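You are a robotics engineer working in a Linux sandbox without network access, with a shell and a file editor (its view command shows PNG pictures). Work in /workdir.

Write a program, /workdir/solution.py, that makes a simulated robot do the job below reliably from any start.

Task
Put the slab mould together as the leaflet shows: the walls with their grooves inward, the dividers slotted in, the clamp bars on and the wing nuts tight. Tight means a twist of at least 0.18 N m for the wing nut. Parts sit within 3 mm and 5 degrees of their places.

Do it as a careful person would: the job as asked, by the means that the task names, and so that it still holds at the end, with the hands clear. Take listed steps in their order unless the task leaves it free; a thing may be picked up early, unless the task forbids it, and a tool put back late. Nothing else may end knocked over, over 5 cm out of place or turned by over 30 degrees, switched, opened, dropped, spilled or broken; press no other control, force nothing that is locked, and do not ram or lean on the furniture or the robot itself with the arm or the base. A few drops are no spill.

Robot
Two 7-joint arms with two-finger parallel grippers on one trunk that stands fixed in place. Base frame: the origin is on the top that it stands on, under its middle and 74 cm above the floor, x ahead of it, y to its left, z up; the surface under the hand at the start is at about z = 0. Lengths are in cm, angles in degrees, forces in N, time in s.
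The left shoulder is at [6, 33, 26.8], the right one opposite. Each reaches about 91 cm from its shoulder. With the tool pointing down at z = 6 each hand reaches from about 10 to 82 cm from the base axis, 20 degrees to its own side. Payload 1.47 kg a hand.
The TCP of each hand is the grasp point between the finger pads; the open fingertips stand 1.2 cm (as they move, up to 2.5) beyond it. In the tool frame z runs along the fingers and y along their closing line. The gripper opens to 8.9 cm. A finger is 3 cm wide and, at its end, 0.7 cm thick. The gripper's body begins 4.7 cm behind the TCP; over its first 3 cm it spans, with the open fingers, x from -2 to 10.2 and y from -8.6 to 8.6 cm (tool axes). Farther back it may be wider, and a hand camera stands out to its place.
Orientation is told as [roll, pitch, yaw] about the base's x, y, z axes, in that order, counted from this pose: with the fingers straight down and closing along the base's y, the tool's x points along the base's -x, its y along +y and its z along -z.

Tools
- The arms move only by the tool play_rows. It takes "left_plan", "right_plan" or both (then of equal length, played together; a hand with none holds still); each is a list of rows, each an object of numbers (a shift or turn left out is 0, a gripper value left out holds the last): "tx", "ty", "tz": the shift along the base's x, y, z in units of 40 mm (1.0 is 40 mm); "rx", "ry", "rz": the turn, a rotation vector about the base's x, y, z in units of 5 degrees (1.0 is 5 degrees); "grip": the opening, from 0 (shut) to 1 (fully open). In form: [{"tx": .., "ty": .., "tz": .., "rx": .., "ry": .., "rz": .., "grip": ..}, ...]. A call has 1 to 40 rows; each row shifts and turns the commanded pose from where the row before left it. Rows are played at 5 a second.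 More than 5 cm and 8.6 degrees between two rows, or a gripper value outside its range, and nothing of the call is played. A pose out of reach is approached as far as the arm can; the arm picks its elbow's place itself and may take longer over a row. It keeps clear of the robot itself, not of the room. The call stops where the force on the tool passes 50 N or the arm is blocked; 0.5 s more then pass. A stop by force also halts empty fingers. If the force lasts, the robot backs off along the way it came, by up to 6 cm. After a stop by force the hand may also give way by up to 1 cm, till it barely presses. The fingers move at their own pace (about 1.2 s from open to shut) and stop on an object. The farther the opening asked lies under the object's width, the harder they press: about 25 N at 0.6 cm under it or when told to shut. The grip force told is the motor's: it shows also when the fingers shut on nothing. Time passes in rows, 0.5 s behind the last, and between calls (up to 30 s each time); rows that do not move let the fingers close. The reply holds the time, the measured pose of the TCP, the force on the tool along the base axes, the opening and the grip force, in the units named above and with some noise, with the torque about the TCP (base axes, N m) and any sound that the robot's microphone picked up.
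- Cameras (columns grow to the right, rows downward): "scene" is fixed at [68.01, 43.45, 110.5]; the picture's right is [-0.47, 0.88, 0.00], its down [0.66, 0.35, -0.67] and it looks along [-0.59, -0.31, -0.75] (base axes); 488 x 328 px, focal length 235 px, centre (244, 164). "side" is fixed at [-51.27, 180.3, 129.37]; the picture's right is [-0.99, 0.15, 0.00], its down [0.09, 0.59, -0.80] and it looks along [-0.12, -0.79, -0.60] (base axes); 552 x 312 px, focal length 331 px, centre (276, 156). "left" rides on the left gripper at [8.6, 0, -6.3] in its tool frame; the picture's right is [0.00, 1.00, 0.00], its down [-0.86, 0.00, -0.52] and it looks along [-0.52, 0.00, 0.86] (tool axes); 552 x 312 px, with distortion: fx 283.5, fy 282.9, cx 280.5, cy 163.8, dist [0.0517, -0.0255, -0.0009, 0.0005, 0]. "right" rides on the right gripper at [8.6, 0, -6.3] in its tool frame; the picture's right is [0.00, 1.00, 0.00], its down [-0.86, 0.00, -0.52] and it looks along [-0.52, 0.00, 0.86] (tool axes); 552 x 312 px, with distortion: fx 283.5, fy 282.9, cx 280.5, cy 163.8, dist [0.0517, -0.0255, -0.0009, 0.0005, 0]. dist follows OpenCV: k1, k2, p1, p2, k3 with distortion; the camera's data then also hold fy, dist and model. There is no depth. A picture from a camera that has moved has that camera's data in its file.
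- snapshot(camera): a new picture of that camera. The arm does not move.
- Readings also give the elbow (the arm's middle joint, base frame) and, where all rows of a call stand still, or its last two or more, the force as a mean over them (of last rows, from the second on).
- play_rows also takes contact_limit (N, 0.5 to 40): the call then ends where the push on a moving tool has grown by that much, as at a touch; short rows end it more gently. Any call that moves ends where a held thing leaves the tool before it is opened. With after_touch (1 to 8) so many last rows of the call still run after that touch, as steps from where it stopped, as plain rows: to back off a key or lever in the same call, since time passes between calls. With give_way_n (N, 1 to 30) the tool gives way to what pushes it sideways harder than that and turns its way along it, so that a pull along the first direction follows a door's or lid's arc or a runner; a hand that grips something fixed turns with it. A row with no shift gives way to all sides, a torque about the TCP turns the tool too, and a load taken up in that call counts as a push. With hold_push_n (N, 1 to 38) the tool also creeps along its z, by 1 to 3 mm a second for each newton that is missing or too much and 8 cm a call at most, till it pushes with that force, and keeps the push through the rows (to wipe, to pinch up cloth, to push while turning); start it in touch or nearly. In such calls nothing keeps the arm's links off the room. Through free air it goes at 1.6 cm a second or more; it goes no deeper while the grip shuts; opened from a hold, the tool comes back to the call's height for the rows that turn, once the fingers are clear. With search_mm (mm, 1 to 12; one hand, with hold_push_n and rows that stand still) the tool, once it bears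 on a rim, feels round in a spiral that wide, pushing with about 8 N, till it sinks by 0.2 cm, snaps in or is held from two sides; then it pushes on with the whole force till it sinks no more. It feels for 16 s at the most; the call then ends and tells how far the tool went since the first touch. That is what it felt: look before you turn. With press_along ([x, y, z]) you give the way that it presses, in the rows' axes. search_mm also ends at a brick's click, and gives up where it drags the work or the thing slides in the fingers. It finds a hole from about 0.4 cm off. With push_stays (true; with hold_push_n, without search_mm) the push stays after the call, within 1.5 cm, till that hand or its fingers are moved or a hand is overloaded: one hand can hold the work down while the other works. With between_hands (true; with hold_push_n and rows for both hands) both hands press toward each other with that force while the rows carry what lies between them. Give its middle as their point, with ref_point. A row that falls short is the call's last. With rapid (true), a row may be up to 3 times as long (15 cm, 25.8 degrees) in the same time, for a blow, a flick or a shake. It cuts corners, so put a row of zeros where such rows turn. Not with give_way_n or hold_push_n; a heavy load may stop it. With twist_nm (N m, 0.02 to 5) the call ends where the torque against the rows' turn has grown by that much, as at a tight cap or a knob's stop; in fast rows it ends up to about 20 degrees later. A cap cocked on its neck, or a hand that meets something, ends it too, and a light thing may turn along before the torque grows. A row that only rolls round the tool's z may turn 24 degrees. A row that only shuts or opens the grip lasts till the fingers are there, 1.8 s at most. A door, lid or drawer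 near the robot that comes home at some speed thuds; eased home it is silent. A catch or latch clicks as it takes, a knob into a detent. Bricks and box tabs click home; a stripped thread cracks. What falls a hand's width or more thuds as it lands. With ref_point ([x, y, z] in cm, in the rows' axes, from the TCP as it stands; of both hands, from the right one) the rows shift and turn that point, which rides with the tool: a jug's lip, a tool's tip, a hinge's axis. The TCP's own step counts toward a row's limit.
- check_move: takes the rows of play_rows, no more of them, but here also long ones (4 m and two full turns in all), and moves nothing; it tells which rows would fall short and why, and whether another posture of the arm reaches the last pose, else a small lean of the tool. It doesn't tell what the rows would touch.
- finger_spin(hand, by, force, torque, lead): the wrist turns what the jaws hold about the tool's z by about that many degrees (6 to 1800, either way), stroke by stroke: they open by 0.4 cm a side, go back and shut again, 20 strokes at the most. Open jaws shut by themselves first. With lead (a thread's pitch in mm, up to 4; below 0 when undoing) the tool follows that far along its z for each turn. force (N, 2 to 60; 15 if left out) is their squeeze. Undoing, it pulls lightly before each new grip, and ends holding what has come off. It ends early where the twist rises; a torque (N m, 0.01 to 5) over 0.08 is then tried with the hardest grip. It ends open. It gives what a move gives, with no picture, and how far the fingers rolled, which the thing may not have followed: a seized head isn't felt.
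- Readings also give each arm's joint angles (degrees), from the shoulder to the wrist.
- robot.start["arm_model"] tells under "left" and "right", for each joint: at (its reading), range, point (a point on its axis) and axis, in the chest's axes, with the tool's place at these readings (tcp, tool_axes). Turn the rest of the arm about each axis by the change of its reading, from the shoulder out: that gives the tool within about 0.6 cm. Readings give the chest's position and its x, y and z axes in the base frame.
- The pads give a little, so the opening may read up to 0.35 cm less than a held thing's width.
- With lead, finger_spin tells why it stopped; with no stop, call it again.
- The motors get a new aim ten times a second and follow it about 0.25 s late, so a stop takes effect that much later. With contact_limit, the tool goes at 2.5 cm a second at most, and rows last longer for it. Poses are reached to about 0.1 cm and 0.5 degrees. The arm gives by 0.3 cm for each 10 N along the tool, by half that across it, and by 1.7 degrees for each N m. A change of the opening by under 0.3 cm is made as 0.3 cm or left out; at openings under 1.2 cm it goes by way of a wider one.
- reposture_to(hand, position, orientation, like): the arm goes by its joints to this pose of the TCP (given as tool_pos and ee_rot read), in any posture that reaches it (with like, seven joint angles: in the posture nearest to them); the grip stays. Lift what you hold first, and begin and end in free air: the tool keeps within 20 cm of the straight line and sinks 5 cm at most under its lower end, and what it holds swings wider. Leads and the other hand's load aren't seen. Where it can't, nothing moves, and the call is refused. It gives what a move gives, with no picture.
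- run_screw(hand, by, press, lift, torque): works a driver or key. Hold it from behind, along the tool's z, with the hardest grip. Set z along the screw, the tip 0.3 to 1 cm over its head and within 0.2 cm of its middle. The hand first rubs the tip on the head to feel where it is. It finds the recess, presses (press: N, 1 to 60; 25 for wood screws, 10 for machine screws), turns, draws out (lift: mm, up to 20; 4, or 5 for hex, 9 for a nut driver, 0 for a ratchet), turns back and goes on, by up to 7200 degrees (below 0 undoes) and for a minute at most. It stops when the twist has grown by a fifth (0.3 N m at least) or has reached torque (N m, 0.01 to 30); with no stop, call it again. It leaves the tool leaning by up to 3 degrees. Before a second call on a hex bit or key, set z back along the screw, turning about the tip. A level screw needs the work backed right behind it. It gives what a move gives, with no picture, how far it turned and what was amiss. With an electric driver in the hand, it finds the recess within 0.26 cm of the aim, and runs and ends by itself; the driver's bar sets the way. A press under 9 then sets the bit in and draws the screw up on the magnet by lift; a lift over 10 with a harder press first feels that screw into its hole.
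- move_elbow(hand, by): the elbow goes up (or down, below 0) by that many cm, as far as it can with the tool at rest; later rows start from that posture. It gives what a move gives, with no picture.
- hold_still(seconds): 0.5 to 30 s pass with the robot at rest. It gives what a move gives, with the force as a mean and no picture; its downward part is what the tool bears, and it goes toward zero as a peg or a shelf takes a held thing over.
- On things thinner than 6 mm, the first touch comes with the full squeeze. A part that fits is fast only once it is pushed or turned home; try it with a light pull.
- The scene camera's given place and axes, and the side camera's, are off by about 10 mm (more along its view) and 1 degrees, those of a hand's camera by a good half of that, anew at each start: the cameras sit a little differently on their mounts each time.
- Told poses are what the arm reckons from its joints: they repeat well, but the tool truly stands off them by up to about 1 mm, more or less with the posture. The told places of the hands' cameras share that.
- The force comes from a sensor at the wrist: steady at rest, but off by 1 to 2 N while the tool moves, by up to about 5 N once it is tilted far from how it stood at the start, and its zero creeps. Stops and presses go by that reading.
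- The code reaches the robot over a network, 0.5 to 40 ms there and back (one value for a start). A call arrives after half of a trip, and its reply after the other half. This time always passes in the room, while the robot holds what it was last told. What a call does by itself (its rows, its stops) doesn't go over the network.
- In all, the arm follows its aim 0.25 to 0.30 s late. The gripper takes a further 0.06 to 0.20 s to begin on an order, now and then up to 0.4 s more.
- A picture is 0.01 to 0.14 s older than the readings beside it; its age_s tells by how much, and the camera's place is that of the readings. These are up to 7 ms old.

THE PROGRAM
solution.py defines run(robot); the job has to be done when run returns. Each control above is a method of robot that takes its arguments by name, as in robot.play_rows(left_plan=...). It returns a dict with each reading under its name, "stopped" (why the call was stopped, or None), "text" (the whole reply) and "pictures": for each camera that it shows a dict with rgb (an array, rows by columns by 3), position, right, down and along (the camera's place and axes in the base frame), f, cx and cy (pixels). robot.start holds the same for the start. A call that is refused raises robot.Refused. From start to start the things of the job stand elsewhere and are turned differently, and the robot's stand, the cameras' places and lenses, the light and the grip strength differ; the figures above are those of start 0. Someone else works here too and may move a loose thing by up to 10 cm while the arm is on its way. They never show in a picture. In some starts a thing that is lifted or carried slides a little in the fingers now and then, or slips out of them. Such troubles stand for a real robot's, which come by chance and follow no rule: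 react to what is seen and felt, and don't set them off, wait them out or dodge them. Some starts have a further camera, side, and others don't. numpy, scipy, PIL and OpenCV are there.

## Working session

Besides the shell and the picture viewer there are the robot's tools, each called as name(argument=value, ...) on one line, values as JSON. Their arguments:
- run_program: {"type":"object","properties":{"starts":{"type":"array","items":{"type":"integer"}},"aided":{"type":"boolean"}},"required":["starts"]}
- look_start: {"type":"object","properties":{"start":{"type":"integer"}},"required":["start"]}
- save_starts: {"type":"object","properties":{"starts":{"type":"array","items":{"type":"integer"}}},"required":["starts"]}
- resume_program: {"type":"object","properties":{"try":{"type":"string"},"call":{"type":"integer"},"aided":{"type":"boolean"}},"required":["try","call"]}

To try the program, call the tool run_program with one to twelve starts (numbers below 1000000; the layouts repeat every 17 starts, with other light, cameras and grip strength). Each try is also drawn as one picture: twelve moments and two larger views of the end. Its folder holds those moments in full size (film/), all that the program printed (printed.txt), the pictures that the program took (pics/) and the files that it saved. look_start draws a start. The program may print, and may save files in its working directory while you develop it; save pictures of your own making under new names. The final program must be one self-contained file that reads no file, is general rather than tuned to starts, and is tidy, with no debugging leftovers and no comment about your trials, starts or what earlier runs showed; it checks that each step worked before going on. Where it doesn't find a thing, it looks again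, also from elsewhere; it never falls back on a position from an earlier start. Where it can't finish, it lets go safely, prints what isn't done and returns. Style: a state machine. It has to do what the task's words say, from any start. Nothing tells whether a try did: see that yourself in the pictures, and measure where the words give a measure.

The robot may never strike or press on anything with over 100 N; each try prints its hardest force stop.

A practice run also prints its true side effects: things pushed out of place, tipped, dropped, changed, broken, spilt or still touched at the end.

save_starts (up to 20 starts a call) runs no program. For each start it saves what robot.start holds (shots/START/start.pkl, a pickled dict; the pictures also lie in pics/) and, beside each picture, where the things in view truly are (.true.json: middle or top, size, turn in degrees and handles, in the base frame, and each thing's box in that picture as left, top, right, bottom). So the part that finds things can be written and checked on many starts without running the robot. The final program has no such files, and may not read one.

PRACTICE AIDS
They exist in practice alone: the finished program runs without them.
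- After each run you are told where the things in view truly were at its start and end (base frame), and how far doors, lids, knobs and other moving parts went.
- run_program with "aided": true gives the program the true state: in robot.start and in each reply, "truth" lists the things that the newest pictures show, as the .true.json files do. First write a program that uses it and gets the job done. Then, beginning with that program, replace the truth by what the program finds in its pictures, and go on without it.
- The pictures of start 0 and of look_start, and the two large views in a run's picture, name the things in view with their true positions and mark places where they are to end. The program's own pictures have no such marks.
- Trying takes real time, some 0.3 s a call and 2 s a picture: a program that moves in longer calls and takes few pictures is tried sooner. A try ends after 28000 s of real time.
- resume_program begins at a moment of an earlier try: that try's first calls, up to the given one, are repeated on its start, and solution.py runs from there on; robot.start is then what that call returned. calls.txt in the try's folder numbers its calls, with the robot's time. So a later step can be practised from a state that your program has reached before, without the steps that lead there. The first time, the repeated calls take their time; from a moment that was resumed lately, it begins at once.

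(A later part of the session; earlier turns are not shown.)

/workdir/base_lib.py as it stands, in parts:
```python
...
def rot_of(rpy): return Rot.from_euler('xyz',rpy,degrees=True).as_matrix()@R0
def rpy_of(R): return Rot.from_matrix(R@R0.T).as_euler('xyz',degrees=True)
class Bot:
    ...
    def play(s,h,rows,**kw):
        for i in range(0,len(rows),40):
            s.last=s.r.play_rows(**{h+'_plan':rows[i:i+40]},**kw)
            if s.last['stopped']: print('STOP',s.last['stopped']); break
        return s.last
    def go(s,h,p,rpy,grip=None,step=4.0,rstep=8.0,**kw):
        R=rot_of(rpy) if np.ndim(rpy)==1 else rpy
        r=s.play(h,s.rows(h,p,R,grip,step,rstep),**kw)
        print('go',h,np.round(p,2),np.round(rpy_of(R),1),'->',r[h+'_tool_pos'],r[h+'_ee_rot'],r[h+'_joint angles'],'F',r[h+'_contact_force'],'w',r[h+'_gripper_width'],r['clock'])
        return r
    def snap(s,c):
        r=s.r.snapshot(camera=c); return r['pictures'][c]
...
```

View /workdir/tmp/m.png

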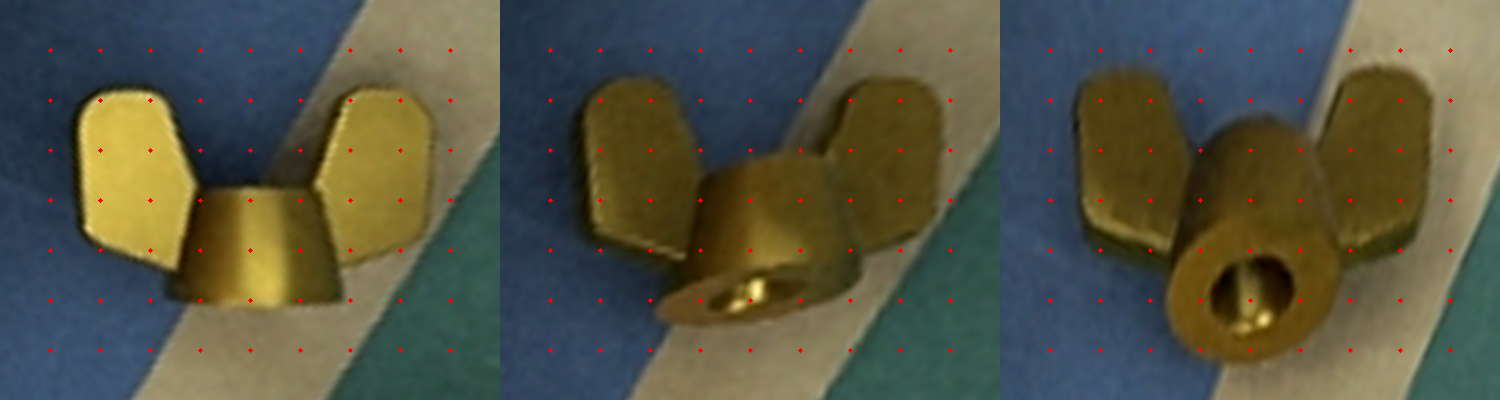

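```bash
cd /workdir
cat base_lib.py > solution.py; cat >> solution.py <<'E'
def run(robot):
    b=Bot(robot); h='left'
    def st(tag,r=None):
        r=r or b.last
        print(f"{tag:28s}",r[h+'_tool_pos'],r[h+'_ee_rot'],r[h+'_joint angles'],r[h+'_contact_force'],r[h+'_wrist_torque'],r[h+'_gripper_width'],r[h+'_grasp_force'],r['clock'])
    def mv(d,rv=(0,0,0),n=1,z=0,**kw):
        b.play(h,[dict(tx=d[0]/4/n,ty=d[1]/4/n,tz=d[2]/4/n,rx=rv[0]/5/n,ry=rv[1]/5/n,rz=rv[2]/5/n)]*n+[{}]*z,**kw); st(f'{d}{rv}')
    st('start')
    mv((-4.74,-3.51,-13.94),(0,0,90),12)
    mv((0,0,0)); mv((0,0,0),n=5); st('hold',robot.hold_still(seconds=3))
    for k in range(4): mv((.03,0,0))
    for k in range(6): mv((-.03,0,0))
    for k in range(4): mv((0,.03,0))
    for k in range(6): mv((0,-.03,0))
    for k in range(4): mv((0,0,.03))
    for k in range(6): mv((0,0,-.03))
    for k in range(4): mv((0,0,0),(0,0,.1))
    for k in range(6): mv((0,0,0),(0,0,-.1))
    for k in range(4): mv((0,0,0),(.1,0,0))
    for k in range(6): mv((0,0,0),(-.1,0,0))
    for k in range(6): mv((0,0,-.5))
    for k in range(3): mv((0,0,1))
    for k in range(3): mv((0,0,-1),contact_limit=5)
    # finger length against opening, on the free mat
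    b.go(h,[40,42,20],[0,0,90]); 
    for g in (1,.7,.45,.3,.15,0):
        b.go(h,[40,42,4],[0,0,90],grip=g); b.play(h,[{}]*6); st('g'); 
        if g in (.45,.15,0): b.snap(h)
        mv((0,0,-4),n=25,contact_limit=3); print(b.last['stopped']); mv((0,0,0),n=2)
E
```

```text
(no output)
```

run_program(starts=[0])

```text
start 0: the program ran to its end; ended at 104 s after 94 calls; force stops 0; side effects: none; picture: runs/004_start0/film.png
truly, at the start (base frame, cm): slab mould base middle [28.8, -4.2, 4.7], turned 179.0 degrees; long wall middle [35.9, 20.0, 3.3], turned -180.0 degrees; short wall middle [35.9, 30.0, 3.3], turned -180.0 degrees; one-slot divider middle [35.9, -23.9, 3.0], turned -180.0 degrees; clamp bar middle [32.9, -32.4, 1.4], turned -180.0 degrees; long wall middle [35.9, 15.0, 3.3], turned -180.0 degrees; short wall middle [35.9, 25.0, 3.3], turned -180.0 degrees; one-slot divider middle [35.9, -27.6, 3.0], turned -180.0 degrees; clamp bar middle [32.9, -37.6, 1.4], turned -180.0 degrees; two-slot divider middle [35.9, -20.2, 3.0], turned -180.0 degrees; wing nut middle [45.4, 34.6, 0.6], turned 52.0 degrees; wing nut middle [44.7, 7.8, 0.6], turned -144.0 degrees; wing nut middle [36.7, 36.7, 0.6], turned 69.0 degrees; parts holder middle [32.9, -29.2, 1.0], turned -90.0 degrees; leaflet middle [58.6, -2.1, 13.3], turned -90.0 degrees; parts holder middle [32.9, 22.5, 1.0], turned -90.0 degrees
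truly, at the end (base frame, cm): slab mould base middle [28.8, -4.2, 4.7], turned 179.0 degrees; long wall middle [35.9, 20.0, 3.3], turned -180.0 degrees; short wall middle [35.9, 30.0, 3.3], turned -180.0 degrees; one-slot divider middle [35.9, -23.9, 3.0], turned -180.0 degrees; clamp bar middle [32.9, -32.4, 1.4], turned -180.0 degrees; long wall middle [35.9, 15.0, 3.3], turned -180.0 degrees; short wall middle [35.9, 25.0, 3.3], turned -180.0 degrees; one-slot divider middle [35.9, -27.6, 3.0], turned -180.0 degrees; clamp bar middle [32.9, -37.6, 1.4], turned -180.0 degrees; two-slot divider middle [35.9, -20.2, 3.0], turned -180.0 degrees; wing nut middle [45.4, 34.6, 0.6], turned 52.0 degrees; wing nut middle [44.7, 7.8, 0.6], turned -144.0 degrees; wing nut middle [36.7, 36.7, 0.6], turned 69.0 degrees; parts holder middle [32.9, 22.5, 1.0], turned -90.0 degrees; parts holder middle [32.9, -29.2, 1.0], turned -90.0 degrees; leaflet middle [58.6, -2.1, 13.3], turned -90.0 degrees
; the commanded pose now lies on the row's line, as far along as the tool got
(0, 0, -4)(0, 0, 0)          [39.99, 41.96, 2.5] [0.0, 0.0, 89.8] [33.4, 5.4, -46.4, 153.3, 9.8, 23.3, -112.0] [-0.1, -0.4, 0.9] [0.04, -0.05, 0.0] 2.69 0.1 89.0
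stopped in row 11 (left hand): the force on the tool changed by as much as was asked; the commanded pose now lies on the row's line, as far along as the tool got
(0, 0, 0)(0, 0, 0)           [39.97, 41.96, 2.5] [0.0, 0.0, 89.9] [33.4, 5.3, -46.4, 153.4, 9.8, 23.3, -112.0] [0.1, -0.4, 0.7] [0.07, -0.02, 0.01] 2.69 0.2 90.0
go left [40 42  4] [ 0.  0. 90.] -> [40.02, 42.01, 3.98] [0.1, 0.0, 90.3] [34.1, 1.1, -48.7, 153.2, 1.8, 26.1, -105.8] F [0.0, -0.3, 0.2] w 1.29 91.3
g                            [40.02, 42.01, 3.97] [0.1, 0.0, 90.3] [34.2, 1.1, -48.7, 153.2, 1.8, 26.1, -105.8] [0.0, -0.4, 0.4] [0.08, 0.0, -0.01] 1.29 0.0 93.1
STOP stopped in row 11 (left hand): the force on the tool changed by as much as was asked; the commanded pose now lies on the row's line, as far along as the tool got
(0, 0, -4)(0, 0, 0)          [40.05, 42.03, 2.52] [0.1, 0.0, 90.3] [33.3, 5.4, -46.4, 153.2, 9.8, 23.4, -111.6] [-0.1, -0.2, 1.1] [0.04, -0.03, 0.01] 1.33 0.6 96.0
stopped in row 11 (left hand): the force on the tool changed by as much as was asked; the commanded pose now lies on the row's line, as far along as the tool got
(0, 0, 0)(0, 0, 0)           [40.04, 42.02, 2.52] [0.1, 0.0, 90.3] [33.3, 5.4, -46.4, 153.2, 9.8, 23.4, -111.6] [0.0, -0.2, 0.7] [0.08, -0.02, 0.01] 1.33 0.0 96.9
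go left [40 42  4] [ 0.  0. 90.] -> [40.01, 42.0, 3.92] [0.1, 0.0, 89.8] [34.1, 1.1, -48.6, 153.3, 1.8, 26.0, -106.3] F [0.0, -0.4, 0.3] w 0.0 98.3
g                            [39.99, 41.98, 4.04] [0.1, 0.0, 89.8] [34.0, 0.8, -48.6, 153.3, 1.3, 26.2, -105.9] [0.0, -0.4, 0.2] [0.07, 0.0, 0.0] 0.0 20.2 100.0
STOP stopped in row 12 (left hand): the force on the tool changed by as much as was asked; the commanded pose now lies on the row's line, as far along as the tool got
(0, 0, -4)(0, 0, 0)          [39.98, 42.02, 2.43] [0.1, 0.0, 89.8] [33.1, 5.6, -46.1, 153.3, 10.1, 23.2, -112.3] [0.0, -0.4, 0.9] [0.06, -0.02, -0.01] 0.0 19.9 102.9
stopped in row 12 (left hand): the force on the tool changed by as much as was asked; the commanded pose now lies on the row's line, as far along as the tool got
(0, 0, 0)(0, 0, 0)           [39.97, 42.01, 2.43] [0.1, 0.0, 89.8] [33.1, 5.6, -46.1, 153.3, 10.1, 23.2, -112.3] [0.1, -0.4, 0.9] [0.09, -0.01, 0.0] 0.0 19.9 103.9
```

```bash
cd /workdir; grep -v '^STOP\|^stopped\|^go' runs/004_start0/printed.txt | sed 's/  */ /g' | awk -F'[' '{print $1,"["$2,"["$3,"["$5, substr($6,index($6,"]")+1)}' | cut -c1-130
```

```text
start  [36.74, 13.51, 33.94]  [0.0, 0.0, 0.0]  [0.0, 0.0, 0.0]   8.87 0.1 0.0
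(-4.74, -3.51, -13.94)(0, 0, 90)  [31.88, 10.0, 19.98]  [0.1, -0.3, 90.0]  [-0.1, -0.2, -0.1]   8.87 0.0 3.0
(0, 0, 0)(0, 0, 0)  [31.92, 10.0, 20.05]  [0.0, -0.2, 89.9]  [0.0, -0.1, 0.1]   8.87 0.0 3.8
(0, 0, 0)(0, 0, 0)  [31.91, 10.0, 20.04]  [0.0, -0.2, 89.9]  [0.1, -0.3, 0.0]   8.87 0.1 5.3
hold  [31.91, 10.0, 20.04]  [0.0, -0.2, 89.9]  [0.1, -0.2, 0.1]   8.87 0.0 8.9
(0.03, 0, 0)(0, 0, 0)  [31.91, 10.0, 20.04]  [0.0, -0.2, 89.9]  [0.1, -0.3, 0.3]   8.87 0.0 9.6
(0.03, 0, 0)(0, 0, 0)  [32.04, 9.98, 20.05]  [0.0, -0.2, 89.9]  [-0.1, -0.1, 0.2]   8.87 0.0 10.4
(0.03, 0, 0)(0, 0, 0)  [32.03, 9.97, 20.05]  [0.0, -0.2, 89.9]  [-0.1, -0.1, 0.0]   8.87 0.1 11.2
(0.03, 0, 0)(0, 0, 0)  [32.03, 9.97, 20.05]  [0.0, -0.2, 89.9]  [0.0, -0.2, 0.1]   8.87 0.1 12.0
(-0.03, 0, 0)(0, 0, 0)  [32.03, 9.97, 20.05]  [0.0, -0.2, 89.9]  [0.0, -0.1, 0.0]   8.87 0.0 12.7
(-0.03, 0, 0)(0, 0, 0)  [32.03, 9.97, 20.05]  [0.0, -0.2, 89.9]  [0.0, 0.0, 0.0]   8.87 0.0 13.5
(-0.03, 0, 0)(0, 0, 0)  [32.03, 9.97, 20.05]  [0.0, -0.2, 89.9]  [-0.1, -0.1, 0.1]   8.87 0.1 14.3
(-0.03, 0, 0)(0, 0, 0)  [31.9, 10.02, 20.03]  [0.0, -0.2, 89.9]  [-0.2, -0.2, 0.1]   8.87 0.1 15.1
(-0.03, 0, 0)(0, 0, 0)  [31.91, 10.01, 20.04]  [0.0, -0.2, 89.9]  [0.0, -0.2, -0.1]   8.87 0.1 15.8
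(-0.03, 0, 0)(0, 0, 0)  [31.91, 10.02, 20.04]  [0.0, -0.2, 89.9]  [-0.2, -0.2, 0.1]   8.87 0.1 16.6
(0, 0.03, 0)(0, 0, 0)  [31.91, 10.02, 20.04]  [0.0, -0.2, 89.9]  [0.0, -0.1, 0.1]   8.87 0.1 17.4
(0, 0.03, 0)(0, 0, 0)  [31.91, 10.02, 20.04]  [0.0, -0.2, 89.9]  [-0.1, -0.1, 0.1]   8.87 0.0 18.2
(0, 0.03, 0)(0, 0, 0)  [31.85, 10.09, 20.02]  [0.0, -0.2, 89.9]  [0.2, -0.4, 0.1]   8.87 0.3 18.9
(0, 0.03, 0)(0, 0, 0)  [31.85, 10.08, 20.02]  [0.0, -0.2, 89.9]  [0.2, -0.3, 0.1]   8.87 0.1 19.7
(0, -0.03, 0)(0, 0, 0)  [31.85, 10.08, 20.02]  [0.0, -0.2, 89.9]  [0.0, -0.3, 0.2]   8.87 0.1 20.5
(0, -0.03, 0)(0, 0, 0)  [31.85, 10.08, 20.02]  [0.0, -0.2, 89.9]  [0.1, -0.4, 0.1]   8.87 0.2 21.3
(0, -0.03, 0)(0, 0, 0)  [31.88, 10.0, 20.04]  [0.0, -0.2, 89.9]  [0.1, -0.3, 0.1]   8.87 0.1 22.0
(0, -0.03, 0)(0, 0, 0)  [31.88, 10.01, 20.04]  [0.0, -0.2, 89.9]  [-0.1, -0.5, 0.2]   8.87 0.2 22.8
(0, -0.03, 0)(0, 0, 0)  [31.88, 10.01, 20.04]  [0.0, -0.2, 89.9]  [0.0, -0.2, 0.3]   8.87 0.1 23.6
(0, -0.03, 0)(0, 0, 0)  [31.88, 10.01, 20.04]  [0.0, -0.2, 89.9]  [0.0, -0.3, 0.1]   8.87 0.1 24.4
(0, 0, 0.03)(0, 0, 0)  [31.88, 10.01, 20.04]  [0.0, -0.2, 89.9]  [0.1, -0.3, 0.3]   8.87 0.0 25.1
(0, 0, 0.03)(0, 0, 0)  [31.88, 10.01, 20.04]  [0.0, -0.2, 89.9]  [0.0, -0.4, 0.1]   8.87 0.0 25.9
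(0, 0, 0.03)(0, 0, 0)  [31.86, 9.88, 20.12]  [0.0, -0.2, 89.9]  [0.2, -0.3, 0.2]   8.87 0.0 26.7
(0, 0, 0.03)(0, 0, 0)  [31.86, 9.89, 20.11]  [0.0, -0.2, 89.9]  [0.0, -0.4, 0.2]   8.87 0.0 27.5
(0, 0, -0.03)(0, 0, 0)  [31.86, 9.89, 20.11]  [0.0, -0.2, 89.9]  [0.1, -0.3, 0.2]   8.87 0.0 28.2
(0, 0, -0.03)(0, 0, 0)  [31.86, 9.89, 20.11]  [0.0, -0.2, 89.9]  [0.2, -0.3, 0.2]   8.87 0.0 29.0
(0, 0, -0.03)(0, 0, 0)  [31.85, 9.88, 20.01]  [0.1, -0.3, 89.9]  [0.2, -0.2, 0.1]   8.87 0.1 29.8
(0, 0, -0.03)(0, 0, 0)  [31.85, 9.87, 20.03]  [0.0, -0.2, 89.9]  [0.2, -0.1, 0.2]   8.87 0.1 30.6
(0, 0, -0.03)(0, 0, 0)  [31.85, 9.87, 20.03]  [0.0, -0.2, 89.9]  [0.1, -0.2, 0.3]   8.87 0.0 31.3
(0, 0, -0.03)(0, 0, 0)  [31.85, 9.87, 20.03]  [0.0, -0.2, 89.9]  [0.1, -0.3, 0.2]   8.87 0.0 32.1
(0, 0, 0)(0, 0, 0.1)  [31.85, 9.87, 20.03]  [0.0, -0.2, 89.9]  [0.3, -0.4, 0.2]   8.87 0.1 32.9
(0, 0, 0)(0, 0, 0.1)  [31.85, 9.87, 20.03]  [0.0, -0.2, 89.9]  [0.1, -0.3, 0.3]   8.87 0.0 33.7
(0, 0, 0)(0, 0, 0.1)  [31.86, 9.9, 19.9]  [0.0, -0.3, 90.4]  [0.2, -0.4, 0.4]   8.87 0.0 34.4
(0, 0, 0)(0, 0, 0.1)  [31.87, 9.89, 19.92]  [0.0, -0.2, 90.4]  [0.1, -0.3, 0.4]   8.87 0.1 35.2
(0, 0, 0)(0, 0, -0.1)  [31.87, 9.89, 19.92]  [0.0, -0.2, 90.4]  [-0.1, -0.4, 0.5]   8.87 0.0 36.0
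(0, 0, 0)(0, 0, -0.1)  [31.87, 9.89, 19.92]  [0.0, -0.2, 90.4]  [-0.1, -0.4, 0.4]   8.87 0.1 36.8
(0, 0, 0)(0, 0, -0.1)  [31.87, 9.89, 19.92]  [0.0, -0.2, 90.4]  [-0.1, -0.5, 0.3]   8.87 0.2 37.5
(0, 0, 0)(0, 0, -0.1)  [31.87, 9.9, 19.91]  [0.0, -0.2, 89.9]  [-0.1, -0.4, 0.4]   8.87 0.0 38.3
(0, 0, 0)(0, 0, -0.1)  [31.87, 9.89, 19.91]  [0.0, -0.2, 89.9]  [0.0, -0.3, 0.3]   8.87 0.1 39.1
(0, 0, 0)(0, 0, -0.1)  [31.87, 9.89, 19.91]  [0.0, -0.2, 89.9]  [-0.1, -0.4, 0.3]   8.87 0.0 39.9
(0, 0, 0)(0.1, 0, 0)  [31.87, 9.89, 19.91]  [0.0, -0.2, 89.9]  [-0.2, -0.3, 0.3]   8.87 0.0 40.6
(0, 0, 0)(0.1, 0, 0)  [31.87, 9.89, 19.91]  [0.0, -0.2, 89.9]  [-0.2, -0.3, 0.2]   8.87 0.0 41.4
(0, 0, 0)(0.1, 0, 0)  [31.87, 9.89, 19.91]  [0.0, -0.2, 89.9]  [0.0, -0.4, 0.2]   8.87 0.1 42.2
(0, 0, 0)(0.1, 0, 0)  [31.87, 9.89, 19.91]  [0.0, -0.2, 89.9]  [0.0, -0.3, 0.2]   8.87 0.1 43.0
(0, 0, 0)(-0.1, 0, 0)  [31.87, 9.89, 19.91]  [0.0, -0.2, 89.9]  [-0.2, -0.6, 0.3]   8.87 0.0 43.7
(0, 0, 0)(-0.1, 0, 0)  [31.87, 9.89, 19.91]  [0.0, -0.2, 89.9]  [-0.1, -0.3, 0.2]   8.87 0.0 44.5
(0, 0, 0)(-0.1, 0, 0)  [31.87, 9.89, 19.91]  [0.0, -0.2, 89.9]  [-0.1, -0.2, 0.3]   8.87 0.1 45.3
(0, 0, 0)(-0.1, 0, 0)  [31.87, 9.89, 19.91]  [0.0, -0.2, 89.9]  [0.1, -0.6, 0.2]   8.87 0.0 46.1
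(0, 0, 0)(-0.1, 0, 0)  [31.87, 9.89, 19.91]  [0.0, -0.2, 89.9]  [-0.2, -0.4, 0.1]   8.87 0.1 46.8
(0, 0, 0)(-0.1, 0, 0)  [31.87, 9.91, 19.92]  [-0.2, 0.2, 89.9]  [-0.1, -0.3, 0.3]   8.87 0.1 47.6
(0, 0, -0.5)(0, 0, 0)  [31.86, 9.94, 19.44]  [-0.2, 0.2, 89.9]  [-0.2, -0.4, 0.4]   8.87 0.1 48.4
(0, 0, -0.5)(0, 0, 0)  [31.86, 9.97, 18.91]  [-0.2, 0.1, 89.9]  [-0.2, -0.3, 0.2]   8.87 0.0 49.2
(0, 0, -0.5)(0, 0, 0)  [31.88, 9.93, 18.49]  [-0.2, 0.2, 89.9]  [-0.2, -0.4, 0.1]   8.87 0.2 49.9
(0, 0, -0.5)(0, 0, 0)  [31.88, 9.94, 17.99]  [-0.2, 0.2, 89.9]  [0.0, -0.1, 0.3]   8.87 0.1 50.7
(0, 0, -0.5)(0, 0, 0)  [31.89, 9.93, 17.48]  [-0.2, 0.2, 89.9]  [-0.1, -0.6, 0.4]   8.87 0.1 51.5
(0, 0, -0.5)(0, 0, 0)  [31.86, 10.01, 16.92]  [-0.2, 0.2, 89.9]  [-0.2, -0.5, 0.4]   8.87 0.2 52.3
(0, 0, 1)(0, 0, 0)  [31.89, 9.95, 17.94]  [-0.2, 0.2, 89.9]  [-0.1, -0.4, 0.2]   8.87 0.1 53.0
(0, 0, 1)(0, 0, 0)  [31.84, 9.98, 18.95]  [-0.2, 0.2, 89.9]  [-0.3, -0.4, 0.3]   8.87 0.0 53.8
(0, 0, 1)(0, 0, 0)  [31.87, 9.94, 20.0]  [-0.2, 0.2, 89.9]  [0.0, -0.1, 0.2]   8.87 0.1 54.6
(0, 0, -1)(0, 0, 0)  [31.85, 9.95, 18.95]  [-0.2, 0.1, 89.9]  [-0.3, -0.3, 0.5]   8.87 0.0 55.6
(0, 0, -1)(0, 0, 0)  [31.88, 9.95, 17.92]  [-0.2, 0.2, 89.9]  [-0.1, -0.4, 0.2]   8.87 0.1 56.5
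(0, 0, -1)(0, 0, 0)  [31.88, 9.97, 16.98]  [-0.2, 0.2, 89.9]  [-0.2, -0.5, 0.5]   8.87 0.1 57.5
g  [40.08, 42.01, 4.01]  [0.0, 0.0, 89.8]  [-0.1, -0.5, 0.5]   8.87 0.1 63.2
(0, 0, -4)(0, 0, 0)  [40.01, 41.99, 1.23]  [0.0, 0.0, 89.8]  [-0.1, -0.4, 1.1]   8.87 0.1 67.7
(0, 0, 0)(0, 0, 0)  [40.01, 41.99, 1.23]  [0.0, 0.0, 89.8]  [0.0, -0.2, 1.0]   8.87 0.1 68.7
g  [40.03, 41.95, 3.99]  [0.0, 0.0, 90.3]  [0.1, -0.6, 0.2]   6.19 0.1 71.8
(0, 0, -4)(0, 0, 0)  [40.05, 41.95, 2.08]  [0.0, 0.0, 90.3]  [0.1, -0.5, 0.9]   6.19 0.2 75.2
(0, 0, 0)(0, 0, 0)  [40.04, 41.95, 2.08]  [0.0, 0.0, 90.3]  [0.2, -0.4, 0.8]   6.19 0.0 76.1
g  [39.91, 42.03, 4.02]  [0.0, 0.0, 89.9]  [0.0, -0.3, 0.4]   4.01 0.1 79.2
(0, 0, -4)(0, 0, 0)  [40.0, 42.07, 2.43]  [0.0, 0.0, 89.8]  [0.1, -0.5, 1.0]   4.01 0.0 82.2
(0, 0, 0)(0, 0, 0)  [40.0, 42.07, 2.43]  [0.0, 0.0, 89.9]  [0.1, -0.4, 0.8]   4.01 0.2 83.1
g  [39.97, 41.95, 3.96]  [0.0, 0.0, 89.9]  [-0.2, -0.3, 0.3]   2.69 0.0 86.2
(0, 0, -4)(0, 0, 0)  [39.99, 41.96, 2.5]  [0.0, 0.0, 89.8]  [-0.1, -0.4, 0.9]   2.69 0.1 89.0
(0, 0, 0)(0, 0, 0)  [39.97, 41.96, 2.5]  [0.0, 0.0, 89.9]  [0.1, -0.4, 0.7]   2.69 0.2 90.0
g  [40.02, 42.01, 3.97]  [0.1, 0.0, 90.3]  [0.0, -0.4, 0.4]   1.29 0.0 93.1
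(0, 0, -4)(0, 0, 0)  [40.05, 42.03, 2.52]  [0.1, 0.0, 90.3]  [-0.1, -0.2, 1.1]   1.33 0.6 96.0
(0, 0, 0)(0, 0, 0)  [40.04, 42.02, 2.52]  [0.1, 0.0, 90.3]  [0.0, -0.2, 0.7]   1.33 0.0 96.9
g  [39.99, 41.98, 4.04]  [0.1, 0.0, 89.8]  [0.0, -0.4, 0.2]   0.0 20.2 100.0
(0, 0, -4)(0, 0, 0)  [39.98, 42.02, 2.43]  [0.1, 0.0, 89.8]  [0.0, -0.4, 0.9]   0.0 19.9 102.9
(0, 0, 0)(0, 0, 0)  [39.97, 42.01, 2.43]  [0.1, 0.0, 89.8]  [0.1, -0.4, 0.9]   0.0 19.9 103.9
```

```bash
cd /workdir; grep -v '^STOP\|^stopped\|^go' runs/004_start0/printed.txt | sed 's/  */ /g' | awk -F'[' '{print $1,"["$4}' | head -57 | uniq -c -f6 | cut -c1-130
```

```text
      1 start  [61.2, -24.5, -22.8, 120.3, -9.3, 82.5, -138.5] 
      1 (-4.74, -3.51, -13.94)(0, 0, 90)  [46.0, -22.1, -4.0, 143.5, -2.0, 58.9, -46.7] 
      2 (0, 0, 0)(0, 0, 0)  [46.0, -22.2, -4.1, 143.4, -2.0, 58.9, -46.8] 
      1 hold  [46.0, -22.2, -4.1, 143.4, -2.0, 58.9, -46.8] 
      1 (0.03, 0, 0)(0, 0, 0)  [46.0, -22.2, -4.1, 143.4, -2.0, 58.9, -46.8] 
      6 (0.03, 0, 0)(0, 0, 0)  [46.0, -21.9, -4.1, 143.2, -2.0, 58.9, -46.9] 
      1 (-0.03, 0, 0)(0, 0, 0)  [46.0, -22.2, -4.0, 143.5, -2.0, 58.9, -46.8] 
      4 (-0.03, 0, 0)(0, 0, 0)  [46.0, -22.2, -4.1, 143.4, -2.0, 58.9, -46.8] 
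      4 (0, 0.03, 0)(0, 0, 0)  [46.0, -22.4, -4.1, 143.6, -2.0, 58.9, -46.9] 
      1 (0, -0.03, 0)(0, 0, 0)  [46.0, -22.2, -4.0, 143.4, -2.0, 58.9, -46.8] 
      1 (0, -0.03, 0)(0, 0, 0)  [46.0, -22.2, -4.0, 143.5, -2.0, 58.9, -46.9] 
      2 (0, -0.03, 0)(0, 0, 0)  [46.0, -22.2, -4.0, 143.5, -2.0, 58.9, -46.8] 
      1 (0, 0, 0.03)(0, 0, 0)  [46.0, -22.2, -4.0, 143.5, -2.0, 58.9, -46.9] 
      1 (0, 0, 0.03)(0, 0, 0)  [46.0, -22.2, -4.0, 143.5, -2.0, 58.9, -46.8] 
      4 (0, 0, 0.03)(0, 0, 0)  [46.1, -22.1, -3.9, 143.2, -1.9, 59.0, -46.7] 
      1 (0, 0, -0.03)(0, 0, 0)  [46.1, -22.0, -3.9, 143.4, -1.9, 58.9, -46.7] 
      5 (0, 0, -0.03)(0, 0, 0)  [46.1, -22.1, -3.9, 143.4, -1.9, 58.8, -46.7] 
      5 (0, 0, 0)(0, 0, 0.1)  [46.0, -22.0, -3.8, 143.5, -1.9, 58.7, -46.2] 
     12 (0, 0, 0)(0, 0, -0.1)  [46.1, -22.0, -3.9, 143.5, -1.9, 58.6, -46.7] 
      1 (0, 0, 0)(-0.1, 0, 0)  [46.1, -22.4, -4.0, 143.9, -1.8, 58.1, -46.9] 
      1 (0, 0, -0.5)(0, 0, 0)  [46.0, -22.1, -4.0, 144.5, -1.8, 57.3, -46.9] 
      1 (0, 0, -0.5)(0, 0, 0)  [46.0, -21.7, -4.0, 145.1, -1.8, 56.4, -46.9] 
```

```bash
cd /workdir; cat base_lib.py > solution.py; cat >> solution.py <<'E'
def run(robot):
    b=Bot(robot); h='left'; log=[]
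    rng=np.random.default_rng(0)
    cur=np.zeros(6)
    def to(c,tag):
        nonlocal cur
        d=c-cur; cur=c.copy()
        r=b.play(h,[dict(tx=d[0]/4,ty=d[1]/4,tz=d[2]/4,rx=d[3]/5,ry=d[4]/5,rz=d[5]/5),{}])
        log.append((tag,c.tolist(),r[h+'_tool_pos'],r[h+'_ee_rot'],r[h+'_joint angles']))
    b.play(h,[dict(tx=-4.74/48,ty=-3.51/48,tz=-13.94/48,rz=1.5)]*12)
    for k in range(30): to(np.array([.02*k,0,0,0,0,0]),'x')
    for k in range(30): to(np.array([.6-.02*k,0,0,0,0,0]),'x')
    for k in range(25): to(np.array([0,0,0,0,0,.08*k]),'rz')
    for k in range(25): to(np.array([0,0,0,0,0,2-.08*k]),'rz')
    for k in range(25): to(np.array([0,0,0,.08*k,0,0]),'rx')
    for k in range(25): to(np.array([0,0,0,2-.08*k,0,0]),'rx')
    for k in range(120): to(rng.uniform(-1,1,6)*[.25,.25,.25,.8,.8,.8],'rand')
    for k in range(15):
        to(rng.uniform(-1,1,6)*[.5,.5,.5,1.5,1.5,1.5],'away'); to(np.zeros(6),'back')
    json.dump(log,open('log.json','w'))
E
```

```text
(no output)
```

run_program(starts=[0])

```text
start 0: the program ran to its end; ended at 305 s after 311 calls; force stops 0; side effects: none; picture: runs/005_start0/film.png
truly, at the start (base frame, cm): slab mould base middle [28.8, -4.2, 4.7], turned 179.0 degrees; long wall middle [35.9, 20.0, 3.3], turned -180.0 degrees; short wall middle [35.9, 30.0, 3.3], turned -180.0 degrees; one-slot divider middle [35.9, -23.9, 3.0], turned -180.0 degrees; clamp bar middle [32.9, -32.4, 1.4], turned -180.0 degrees; long wall middle [35.9, 15.0, 3.3], turned -180.0 degrees; short wall middle [35.9, 25.0, 3.3], turned -180.0 degrees; one-slot divider middle [35.9, -27.6, 3.0], turned -180.0 degrees; clamp bar middle [32.9, -37.6, 1.4], turned -180.0 degrees; two-slot divider middle [35.9,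 -20.2, 3.0], turned -180.0 degrees; wing nut middle [45.4, 34.6, 0.6], turned 52.0 degrees; wing nut middle [44.7, 7.8, 0.6], turned -144.0 degrees; wing nut middle [36.7, 36.7, 0.6], turned 69.0 degrees; parts holder middle [32.9, -29.2, 1.0], turned -90.0 degrees; leaflet middle [58.6, -2.1, 13.3], turned -90.0 degrees; parts holder middle [32.9, 22.5, 1.0], turned -90.0 degrees
truly, at the end (base frame, cm): slab mould base middle [28.8, -4.2, 4.7], turned 179.0 degrees; long wall middle [35.9, 20.0, 3.3], turned -180.0 degrees; short wall middle [35.9, 30.0, 3.3], turned -180.0 degrees; one-slot divider middle [35.9, -23.9, 3.0], turned -180.0 degrees; clamp bar middle [32.9, -32.4, 1.4], turned -180.0 degrees; long wall middle [35.9, 15.0, 3.3], turned -180.0 degrees; short wall middle [35.9, 25.0, 3.3], turned -180.0 degrees; one-slot divider middle [35.9, -27.6, 3.0], turned -180.0 degrees; clamp bar middle [32.9, -37.6, 1.4], turned -180.0 degrees; two-slot divider middle [35.9, -20.2, 3.0], turned -180.0 degrees; wing nut middle [45.4, 34.6, 0.6], turned 52.0 degrees; wing nut middle [44.7, 7.8, 0.6], turned -144.0 degrees; wing nut middle [36.7, 36.7, 0.6], turned 69.0 degrees; parts holder middle [32.9, 22.5, 1.0], turned -90.0 degrees; leaflet middle [58.6, -2.1, 13.3], turned -90.0 degrees; parts holder middle [32.9, -29.2, 1.0], turned -90.0 degrees
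```

```bash
cd /workdir; ls runs/005_start0; python3 -c "import matplotlib; print(matplotlib.__version__)"; cat > an1.py <<'E'
import json,numpy as np,cv2
from base_lib import *
L=json.load(open('runs/005_start0/log.json'))
tag=np.array([l[0] for l in L]); C=np.array([l[1] for l in L]); Rz=rot_of([0,0,90])
M=np.array([np.r_[np.array(l[2])-[32,10,20],np.degrees(Rot.from_matrix(rot_of(l[3])@Rz.T).as_rotvec())] for l in L])
np.set_printoptions(precision=2,suppress=True,linewidth=200)
for t,k in(('x',0),('rz',5),('rx',3)):
    prev=None
    for c,m in zip(C[tag==t],M[tag==t]):
        if prev is None or (abs(m-prev)/[.03,.03,.03,.15,.15,.15]).max()>1: print(t,round(c[k],2),m)
        prev=m
print(M[tag=='back'])
im=np.full((600,900,3),255,np.uint8)
for k in range(6):
    s=400 if k<3 else 130
    for c,m in zip(C[tag=='rand'],M[tag=='rand']): cv2.circle(im,(int(150+300*(k%3)+s*c[k]),int(150+300*(k//3)-s*m[k])),2,(0,0,0),-1)
cv2.imwrite('tmp/m.png',im)
E=(M-C)[tag=='rand']; print(E.mean(0),E.std(0))
E
python3 an1.py
```

```text
calls.txt
film
film.png
log.json
pics
printed.txt
solution.py
x 0.0 [-0.08  0.    0.05  0.2  -0.   -0.1 ]
x 0.06 [ 0.04 -0.04  0.03  0.2  -0.   -0.1 ]
x 0.14 [ 0.12  0.03  0.03  0.2  -0.   -0.1 ]
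x 0.26 [ 0.25 -0.02  0.03  0.2  -0.   -0.1 ]
x 0.36 [ 0.34  0.03  0.02  0.2  -0.   -0.1 ]
x 0.48 [ 0.5   0.    0.02  0.2  -0.   -0.1 ]
x 0.6 [ 0.55  0.03  0.01  0.2  -0.   -0.1 ]
x 0.56 [ 0.48 -0.02  0.01  0.2  -0.   -0.1 ]
x 0.44 [ 0.34  0.02 -0.01  0.2  -0.   -0.1 ]
x 0.32 [ 0.25 -0.02  0.    0.2  -0.   -0.1 ]
x 0.22 [ 0.1   0.03  0.01  0.2  -0.   -0.1 ]
x 0.1 [ 0.02 -0.03  0.    0.2  -0.   -0.1 ]
rz 0.0 [-0.11  0.02 -0.02  0.2  -0.   -0.1 ]
rz 0.24 [-0.11  0.02 -0.03  0.2   0.    0.4 ]
rz 0.8 [-0.1   0.02 -0.03  0.2   0.    0.9 ]
rz 1.28 [-0.11  0.02 -0.04  0.2   0.    1.4 ]
rz 1.76 [-0.11  0.02 -0.04  0.2   0.    1.9 ]
rz 1.52 [-0.11  0.02  0.09  0.2   0.    1.3 ]
rz 1.04 [-0.12  0.02  0.07  0.2   0.    0.9 ]
rz 0.48 [-0.12  0.02  0.07  0.2   0.    0.4 ]
rx 0.0 [-0.12  0.02  0.06  0.2  -0.   -0.1 ]
rx 0.64 [-0.02  0.06  0.04  0.7   0.3  -0.1 ]
rx 0.88 [-0.06  0.04  0.03  0.9  -0.2  -0.1 ]
rx 1.2 [-0.05  0.02  0.03  1.4   0.1  -0.1 ]
rx 1.76 [-0.05  0.02  0.03  2.1  -0.1  -0.1 ]
rx 1.6 [-0.05  0.02  0.02  1.3   0.1  -0.1 ]
rx 0.96 [-0.06  0.04  0.02  0.9  -0.2  -0.1 ]
rx 0.48 [-0.05  0.05  0.01  0.2  -0.   -0.1 ]
[[-0.08  0.01  0.06 -0.1   0.   -0.2 ]
 [-0.03 -0.03  0.03 -0.2   0.1  -0.2 ]
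 [-0.03 -0.04  0.08 -0.1  -0.1  -0.1 ]
 [-0.05 -0.05  0.09 -0.1   0.   -0.1 ]
 [-0.08 -0.01  0.04 -0.2   0.1  -0.2 ]
 [-0.04  0.05  0.05  0.   -0.3   0.1 ]
 [-0.02 -0.04  0.06  0.2   0.1  -0.1 ]
 [-0.08 -0.07  0.06  0.3   0.    0.1 ]
 [-0.06 -0.05  0.06  0.3   0.    0.1 ]
 [-0.08 -0.03  0.02  0.   -0.2   0.1 ]
 [-0.08 -0.06  0.05  0.   -0.2   0.2 ]
 [-0.05 -0.02  0.04  0.1  -0.2   0.2 ]
 [-0.03 -0.02  0.09  0.1  -0.2   0.2 ]
 [ 0.02 -0.04  0.05  0.   -0.2   0.2 ]
 [-0.05  0.02  0.07  0.   -0.2   0.2 ]]
[-0.05 -0.01  0.04  0.06 -0.04 -0.  ] [0.03 0.03 0.03 0.14 0.15 0.13]Traceback (most recent call last):
  File "<string>", line 1, in <module>
    import matplotlib; print(matplotlib.__version__)
    ^^^^^^^^^^^^^^^^^
ModuleNotFoundError: No module named 'matplotlib'
```

View /workdir/tmp/m.png

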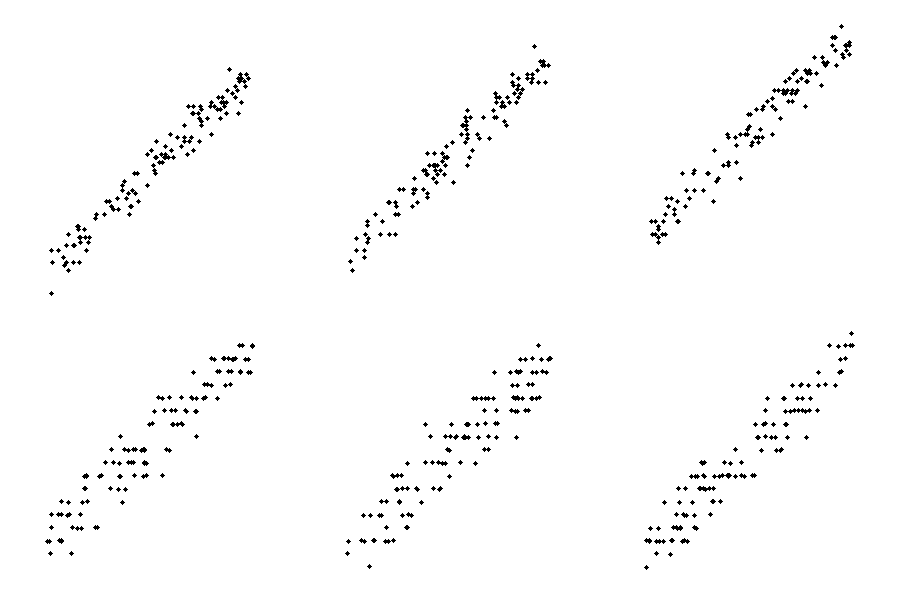

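```bash
cd /workdir
cat base_lib.py > solution.py; cat >> solution.py <<'E'
def run(robot):
    b=Bot(robot); h='left'; log=[]
    np.set_printoptions(precision=2,suppress=True,linewidth=200)
    rng=np.random.default_rng(0)
    b.play(h,[dict(tx=-4.74/48,ty=-3.51/48,tz=-13.94/48,rz=1.5)]*12)
    Rz=rot_of([0,0,90])
    def meas(r): return np.r_[np.array(r[h+'_tool_pos'])-[32,10,20],np.degrees(Rot.from_matrix(rot_of(r[h+'_ee_rot'])@Rz.T).as_rotvec())]
    for k in range(14):
        c=rng.uniform(-1,1,6)*[.1,.1,.1,.4,.4,.4]*(1 if k<9 else 8)
        R=Rot.from_rotvec(c[3:],degrees=True).as_matrix()@Rz
        r=robot.reposture_to(hand=h,position=(c[:3]+[32,10,20]).tolist(),orientation=rpy_of(R).tolist(),like=b.last[h+'_joint angles']); b.last=r
        m=meas(r); t=r['clock']; r=b.play(h,[{}]*2); m2=meas(r); r=b.play(h,[dict(tz=-.05)]*3+[{}]); m3=meas(r)
        print(c,'err',m-c,m2-c,m3-c,t)
    print(r['text'])
    r=robot.reposture_to(hand=h,position=[32,10,20],orientation=[0,0,90]); b.last=r; print(r['text'][:300])
    for kw in (dict(contact_limit=5),dict(give_way_n=5),dict(twist_nm=1),dict(rapid=True)):
        print(kw)
        for k in range(6):
            r=b.play(h,[dict(tx=.03/4,rz=.1/5),{}],**kw); print(meas(r))
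    r=robot.move_elbow(hand=h,by=-1); print(meas(r)); r=robot.move_elbow(hand=h,by=1); print(meas(r))
E
```

```text
(no output)
```

run_program(starts=[0])

```text
start 0: the program ran to its end; ended at 74 s after 70 calls; force stops 0; side effects: none; picture: runs/006_start0/film.png
truly, at the start (base frame, cm): slab mould base middle [28.8, -4.2, 4.7], turned 179.0 degrees; long wall middle [35.9, 20.0, 3.3], turned -180.0 degrees; short wall middle [35.9, 30.0, 3.3], turned -180.0 degrees; one-slot divider middle [35.9, -23.9, 3.0], turned -180.0 degrees; clamp bar middle [32.9, -32.4, 1.4], turned -180.0 degrees; long wall middle [35.9, 15.0, 3.3], turned -180.0 degrees; short wall middle [35.9, 25.0, 3.3], turned -180.0 degrees; one-slot divider middle [35.9, -27.6, 3.0], turned -180.0 degrees; clamp bar middle [32.9, -37.6, 1.4], turned -180.0 degrees; two-slot divider middle [35.9, -20.2, 3.0], turned -180.0 degrees; wing nut middle [45.4, 34.6, 0.6], turned 52.0 degrees; wing nut middle [44.7, 7.8, 0.6], turned -144.0 degrees; wing nut middle [36.7, 36.7, 0.6], turned 69.0 degrees; parts holder middle [32.9, -29.2, 1.0], turned -90.0 degrees; leaflet middle [58.6, -2.1, 13.3], turned -90.0 degrees; parts holder middle [32.9, 22.5, 1.0], turned -90.0 degrees
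truly, at the end (base frame, cm): slab mould base middle [28.8, -4.2, 4.7], turned 179.0 degrees; long wall middle [35.9, 20.0, 3.3], turned -180.0 degrees; short wall middle [35.9, 30.0, 3.3], turned -180.0 degrees; one-slot divider middle [35.9, -23.9, 3.0], turned -180.0 degrees; clamp bar middle [32.9, -32.4, 1.4], turned -180.0 degrees; long wall middle [35.9, 15.0, 3.3], turned -180.0 degrees; short wall middle [35.9, 25.0, 3.3], turned -180.0 degrees; one-slot divider middle [35.9, -27.6, 3.0], turned -180.0 degrees; clamp bar middle [32.9, -37.6, 1.4], turned -180.0 degrees; two-slot divider middle [35.9, -20.2, 3.0], turned -180.0 degrees; wing nut middle [45.4, 34.6, 0.6], turned 52.0 degrees; wing nut middle [44.7, 7.8, 0.6], turned -144.0 degrees; wing nut middle [36.7, 36.7, 0.6], turned 69.0 degrees; parts holder middle [32.9, 22.5, 1.0], turned -90.0 degrees; leaflet middle [58.6, -2.1, 13.3], turned -90.0 degrees; parts holder middle [32.9, -29.2, 1.0], turned -90.0 degrees
.01 -0.19  0.15] [-0.02 -0.03 -0.6   0.01 -0.19  0.15] 38.5
[-0.1   0.73 -0.   -0.48  0.77  3.17] err [ 0.01 -0.01  0.03 -0.24  0.01 -0.17] [-0.    0.    0.01 -0.14  0.01 -0.17] [-0.01  0.   -0.66 -0.14  0.01 -0.17] 41.7
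[ 0.72 -0.06  0.41 -0.02  0.19  1.83] err [-0.03  0.05  0.01  0.11  0.21 -0.03] [-0.03  0.06  0.01  0.11  0.21 -0.03] [-0.02  0.03 -0.63  0.11  0.21 -0.03] 44.9
clock: 47.2
left_tool_pos: [32.7, 9.97, 19.78]
left_ee_rot: [0.4, -0.1, 91.8]
left_contact_force: [-0.1, -0.6, 0.4]
left_wrist_torque: [0.1, -0.01, 0.0]
left_gripper_width: 8.87
left_grasp_force: 0.1
left_joint angles: [44.7, -20.5, -3.8, 142.5, -1.3, 58.4, -46.3]
left_elbow: [2.42, 37.01, 56.1]
right_tool_pos: [41.24, -21.09, 29.86]
right_ee_rot: [0.0, -0.1, 0.0]
right_contact_force: [-0.2, -0.1, 0.1]
right_wrist_torque: [0.01, -0.03, 0.0]
right_gripper_width: 8.87
right_grasp_force: 0.1
right_joint angles: [79.6, -34.3, -47.4, 124.8, -24.9, 80.8, -138.1]
right_elbow: [7.3, -47.0, 53.0]
left joints allow a turn about the tool's z of: [180.0, -270.0]
chest position: [0.01, 0.0, 26.81]
chest axes: [[1.0, 0.0, 0.0], [0.0, 1.0, 0.0], [0.0, 0.0, 1.0]]
clock: 48.0
left_tool_pos: [31.99, 10.0, 19.99]
left_ee_rot: [-0.3, 0.1, 89.9]
left_contact_force: [-0.2, -0.4, 0.3]
left_wrist_torque: [0.08, -0.04, 0.0]
left_gripper_width: 8.87
left_grasp_force: 0.0
left_joint angles: [45.1, -22.4, -3.3, 143.8, -1.6, 58.3, -47.2]
left_elbow: [1.8, 37.71, 55.91]
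r
{'contact_limit': 5}
[-0.01  0.   -0.01 -0.1  -0.2   0.  ]
[-0.01  0.   -0.01 -0.1  -0.2   0.  ]
[ 0.09  0.05 -0.01 -0.1  -0.2   0.  ]
[ 0.15 -0.04 -0.02 -0.1  -0.2   0.5 ]
[ 0.14 -0.04 -0.02 -0.1  -0.2   0.5 ]
[ 0.14 -0.04 -0.02 -0.1  -0.2   0.5 ]
{'give_way_n': 5}
[ 0.22  0.   -0.02 -0.1  -0.2   0.5 ]
[ 0.21  0.   -0.02 -0.1  -0.2   0.5 ]
[ 0.21  0.   -0.03 -0.1  -0.2   1.  ]
[ 0.21  0.   -0.03 -0.1  -0.2   1.  ]
[ 0.32  0.07 -0.03 -0.1  -0.2   1.  ]
[ 0.37 -0.04 -0.02 -0.1  -0.2   1.  ]
{'twist_nm': 1}
[ 0.37 -0.04 -0.03 -0.1  -0.2   1.  ]
[ 0.45  0.02 -0.05 -0.1  -0.2   1.5 ]
[ 0.45  0.02 -0.05 -0.1  -0.2   1.5 ]
[ 0.45  0.02 -0.05 -0.1  -0.2   1.5 ]
[ 0.45  0.02 -0.05 -0.1  -0.2   1.5 ]
[ 0.58 -0.01 -0.03 -0.1  -0.2   1.5 ]
{'rapid': True}
[ 0.58 -0.01 -0.04 -0.1  -0.2   2.  ]
[ 0.58 -0.01 -0.04 -0.1  -0.2   2.  ]
[ 0.58 -0.01 -0.04 -0.1  -0.2   2.  ]
[ 0.69  0.05 -0.05 -0.1  -0.2   2.  ]
[ 0.68  0.05 -0.05 -0.1  -0.2   2.  ]
[ 0.68  0.05 -0.06 -0.1  -0.2   2.5 ]
[ 0.69  0.03 -0.04 -0.1  -0.2   2.5 ]
[ 0.71  0.04 -0.05 -0.1  -0.2   2.5 ]
```

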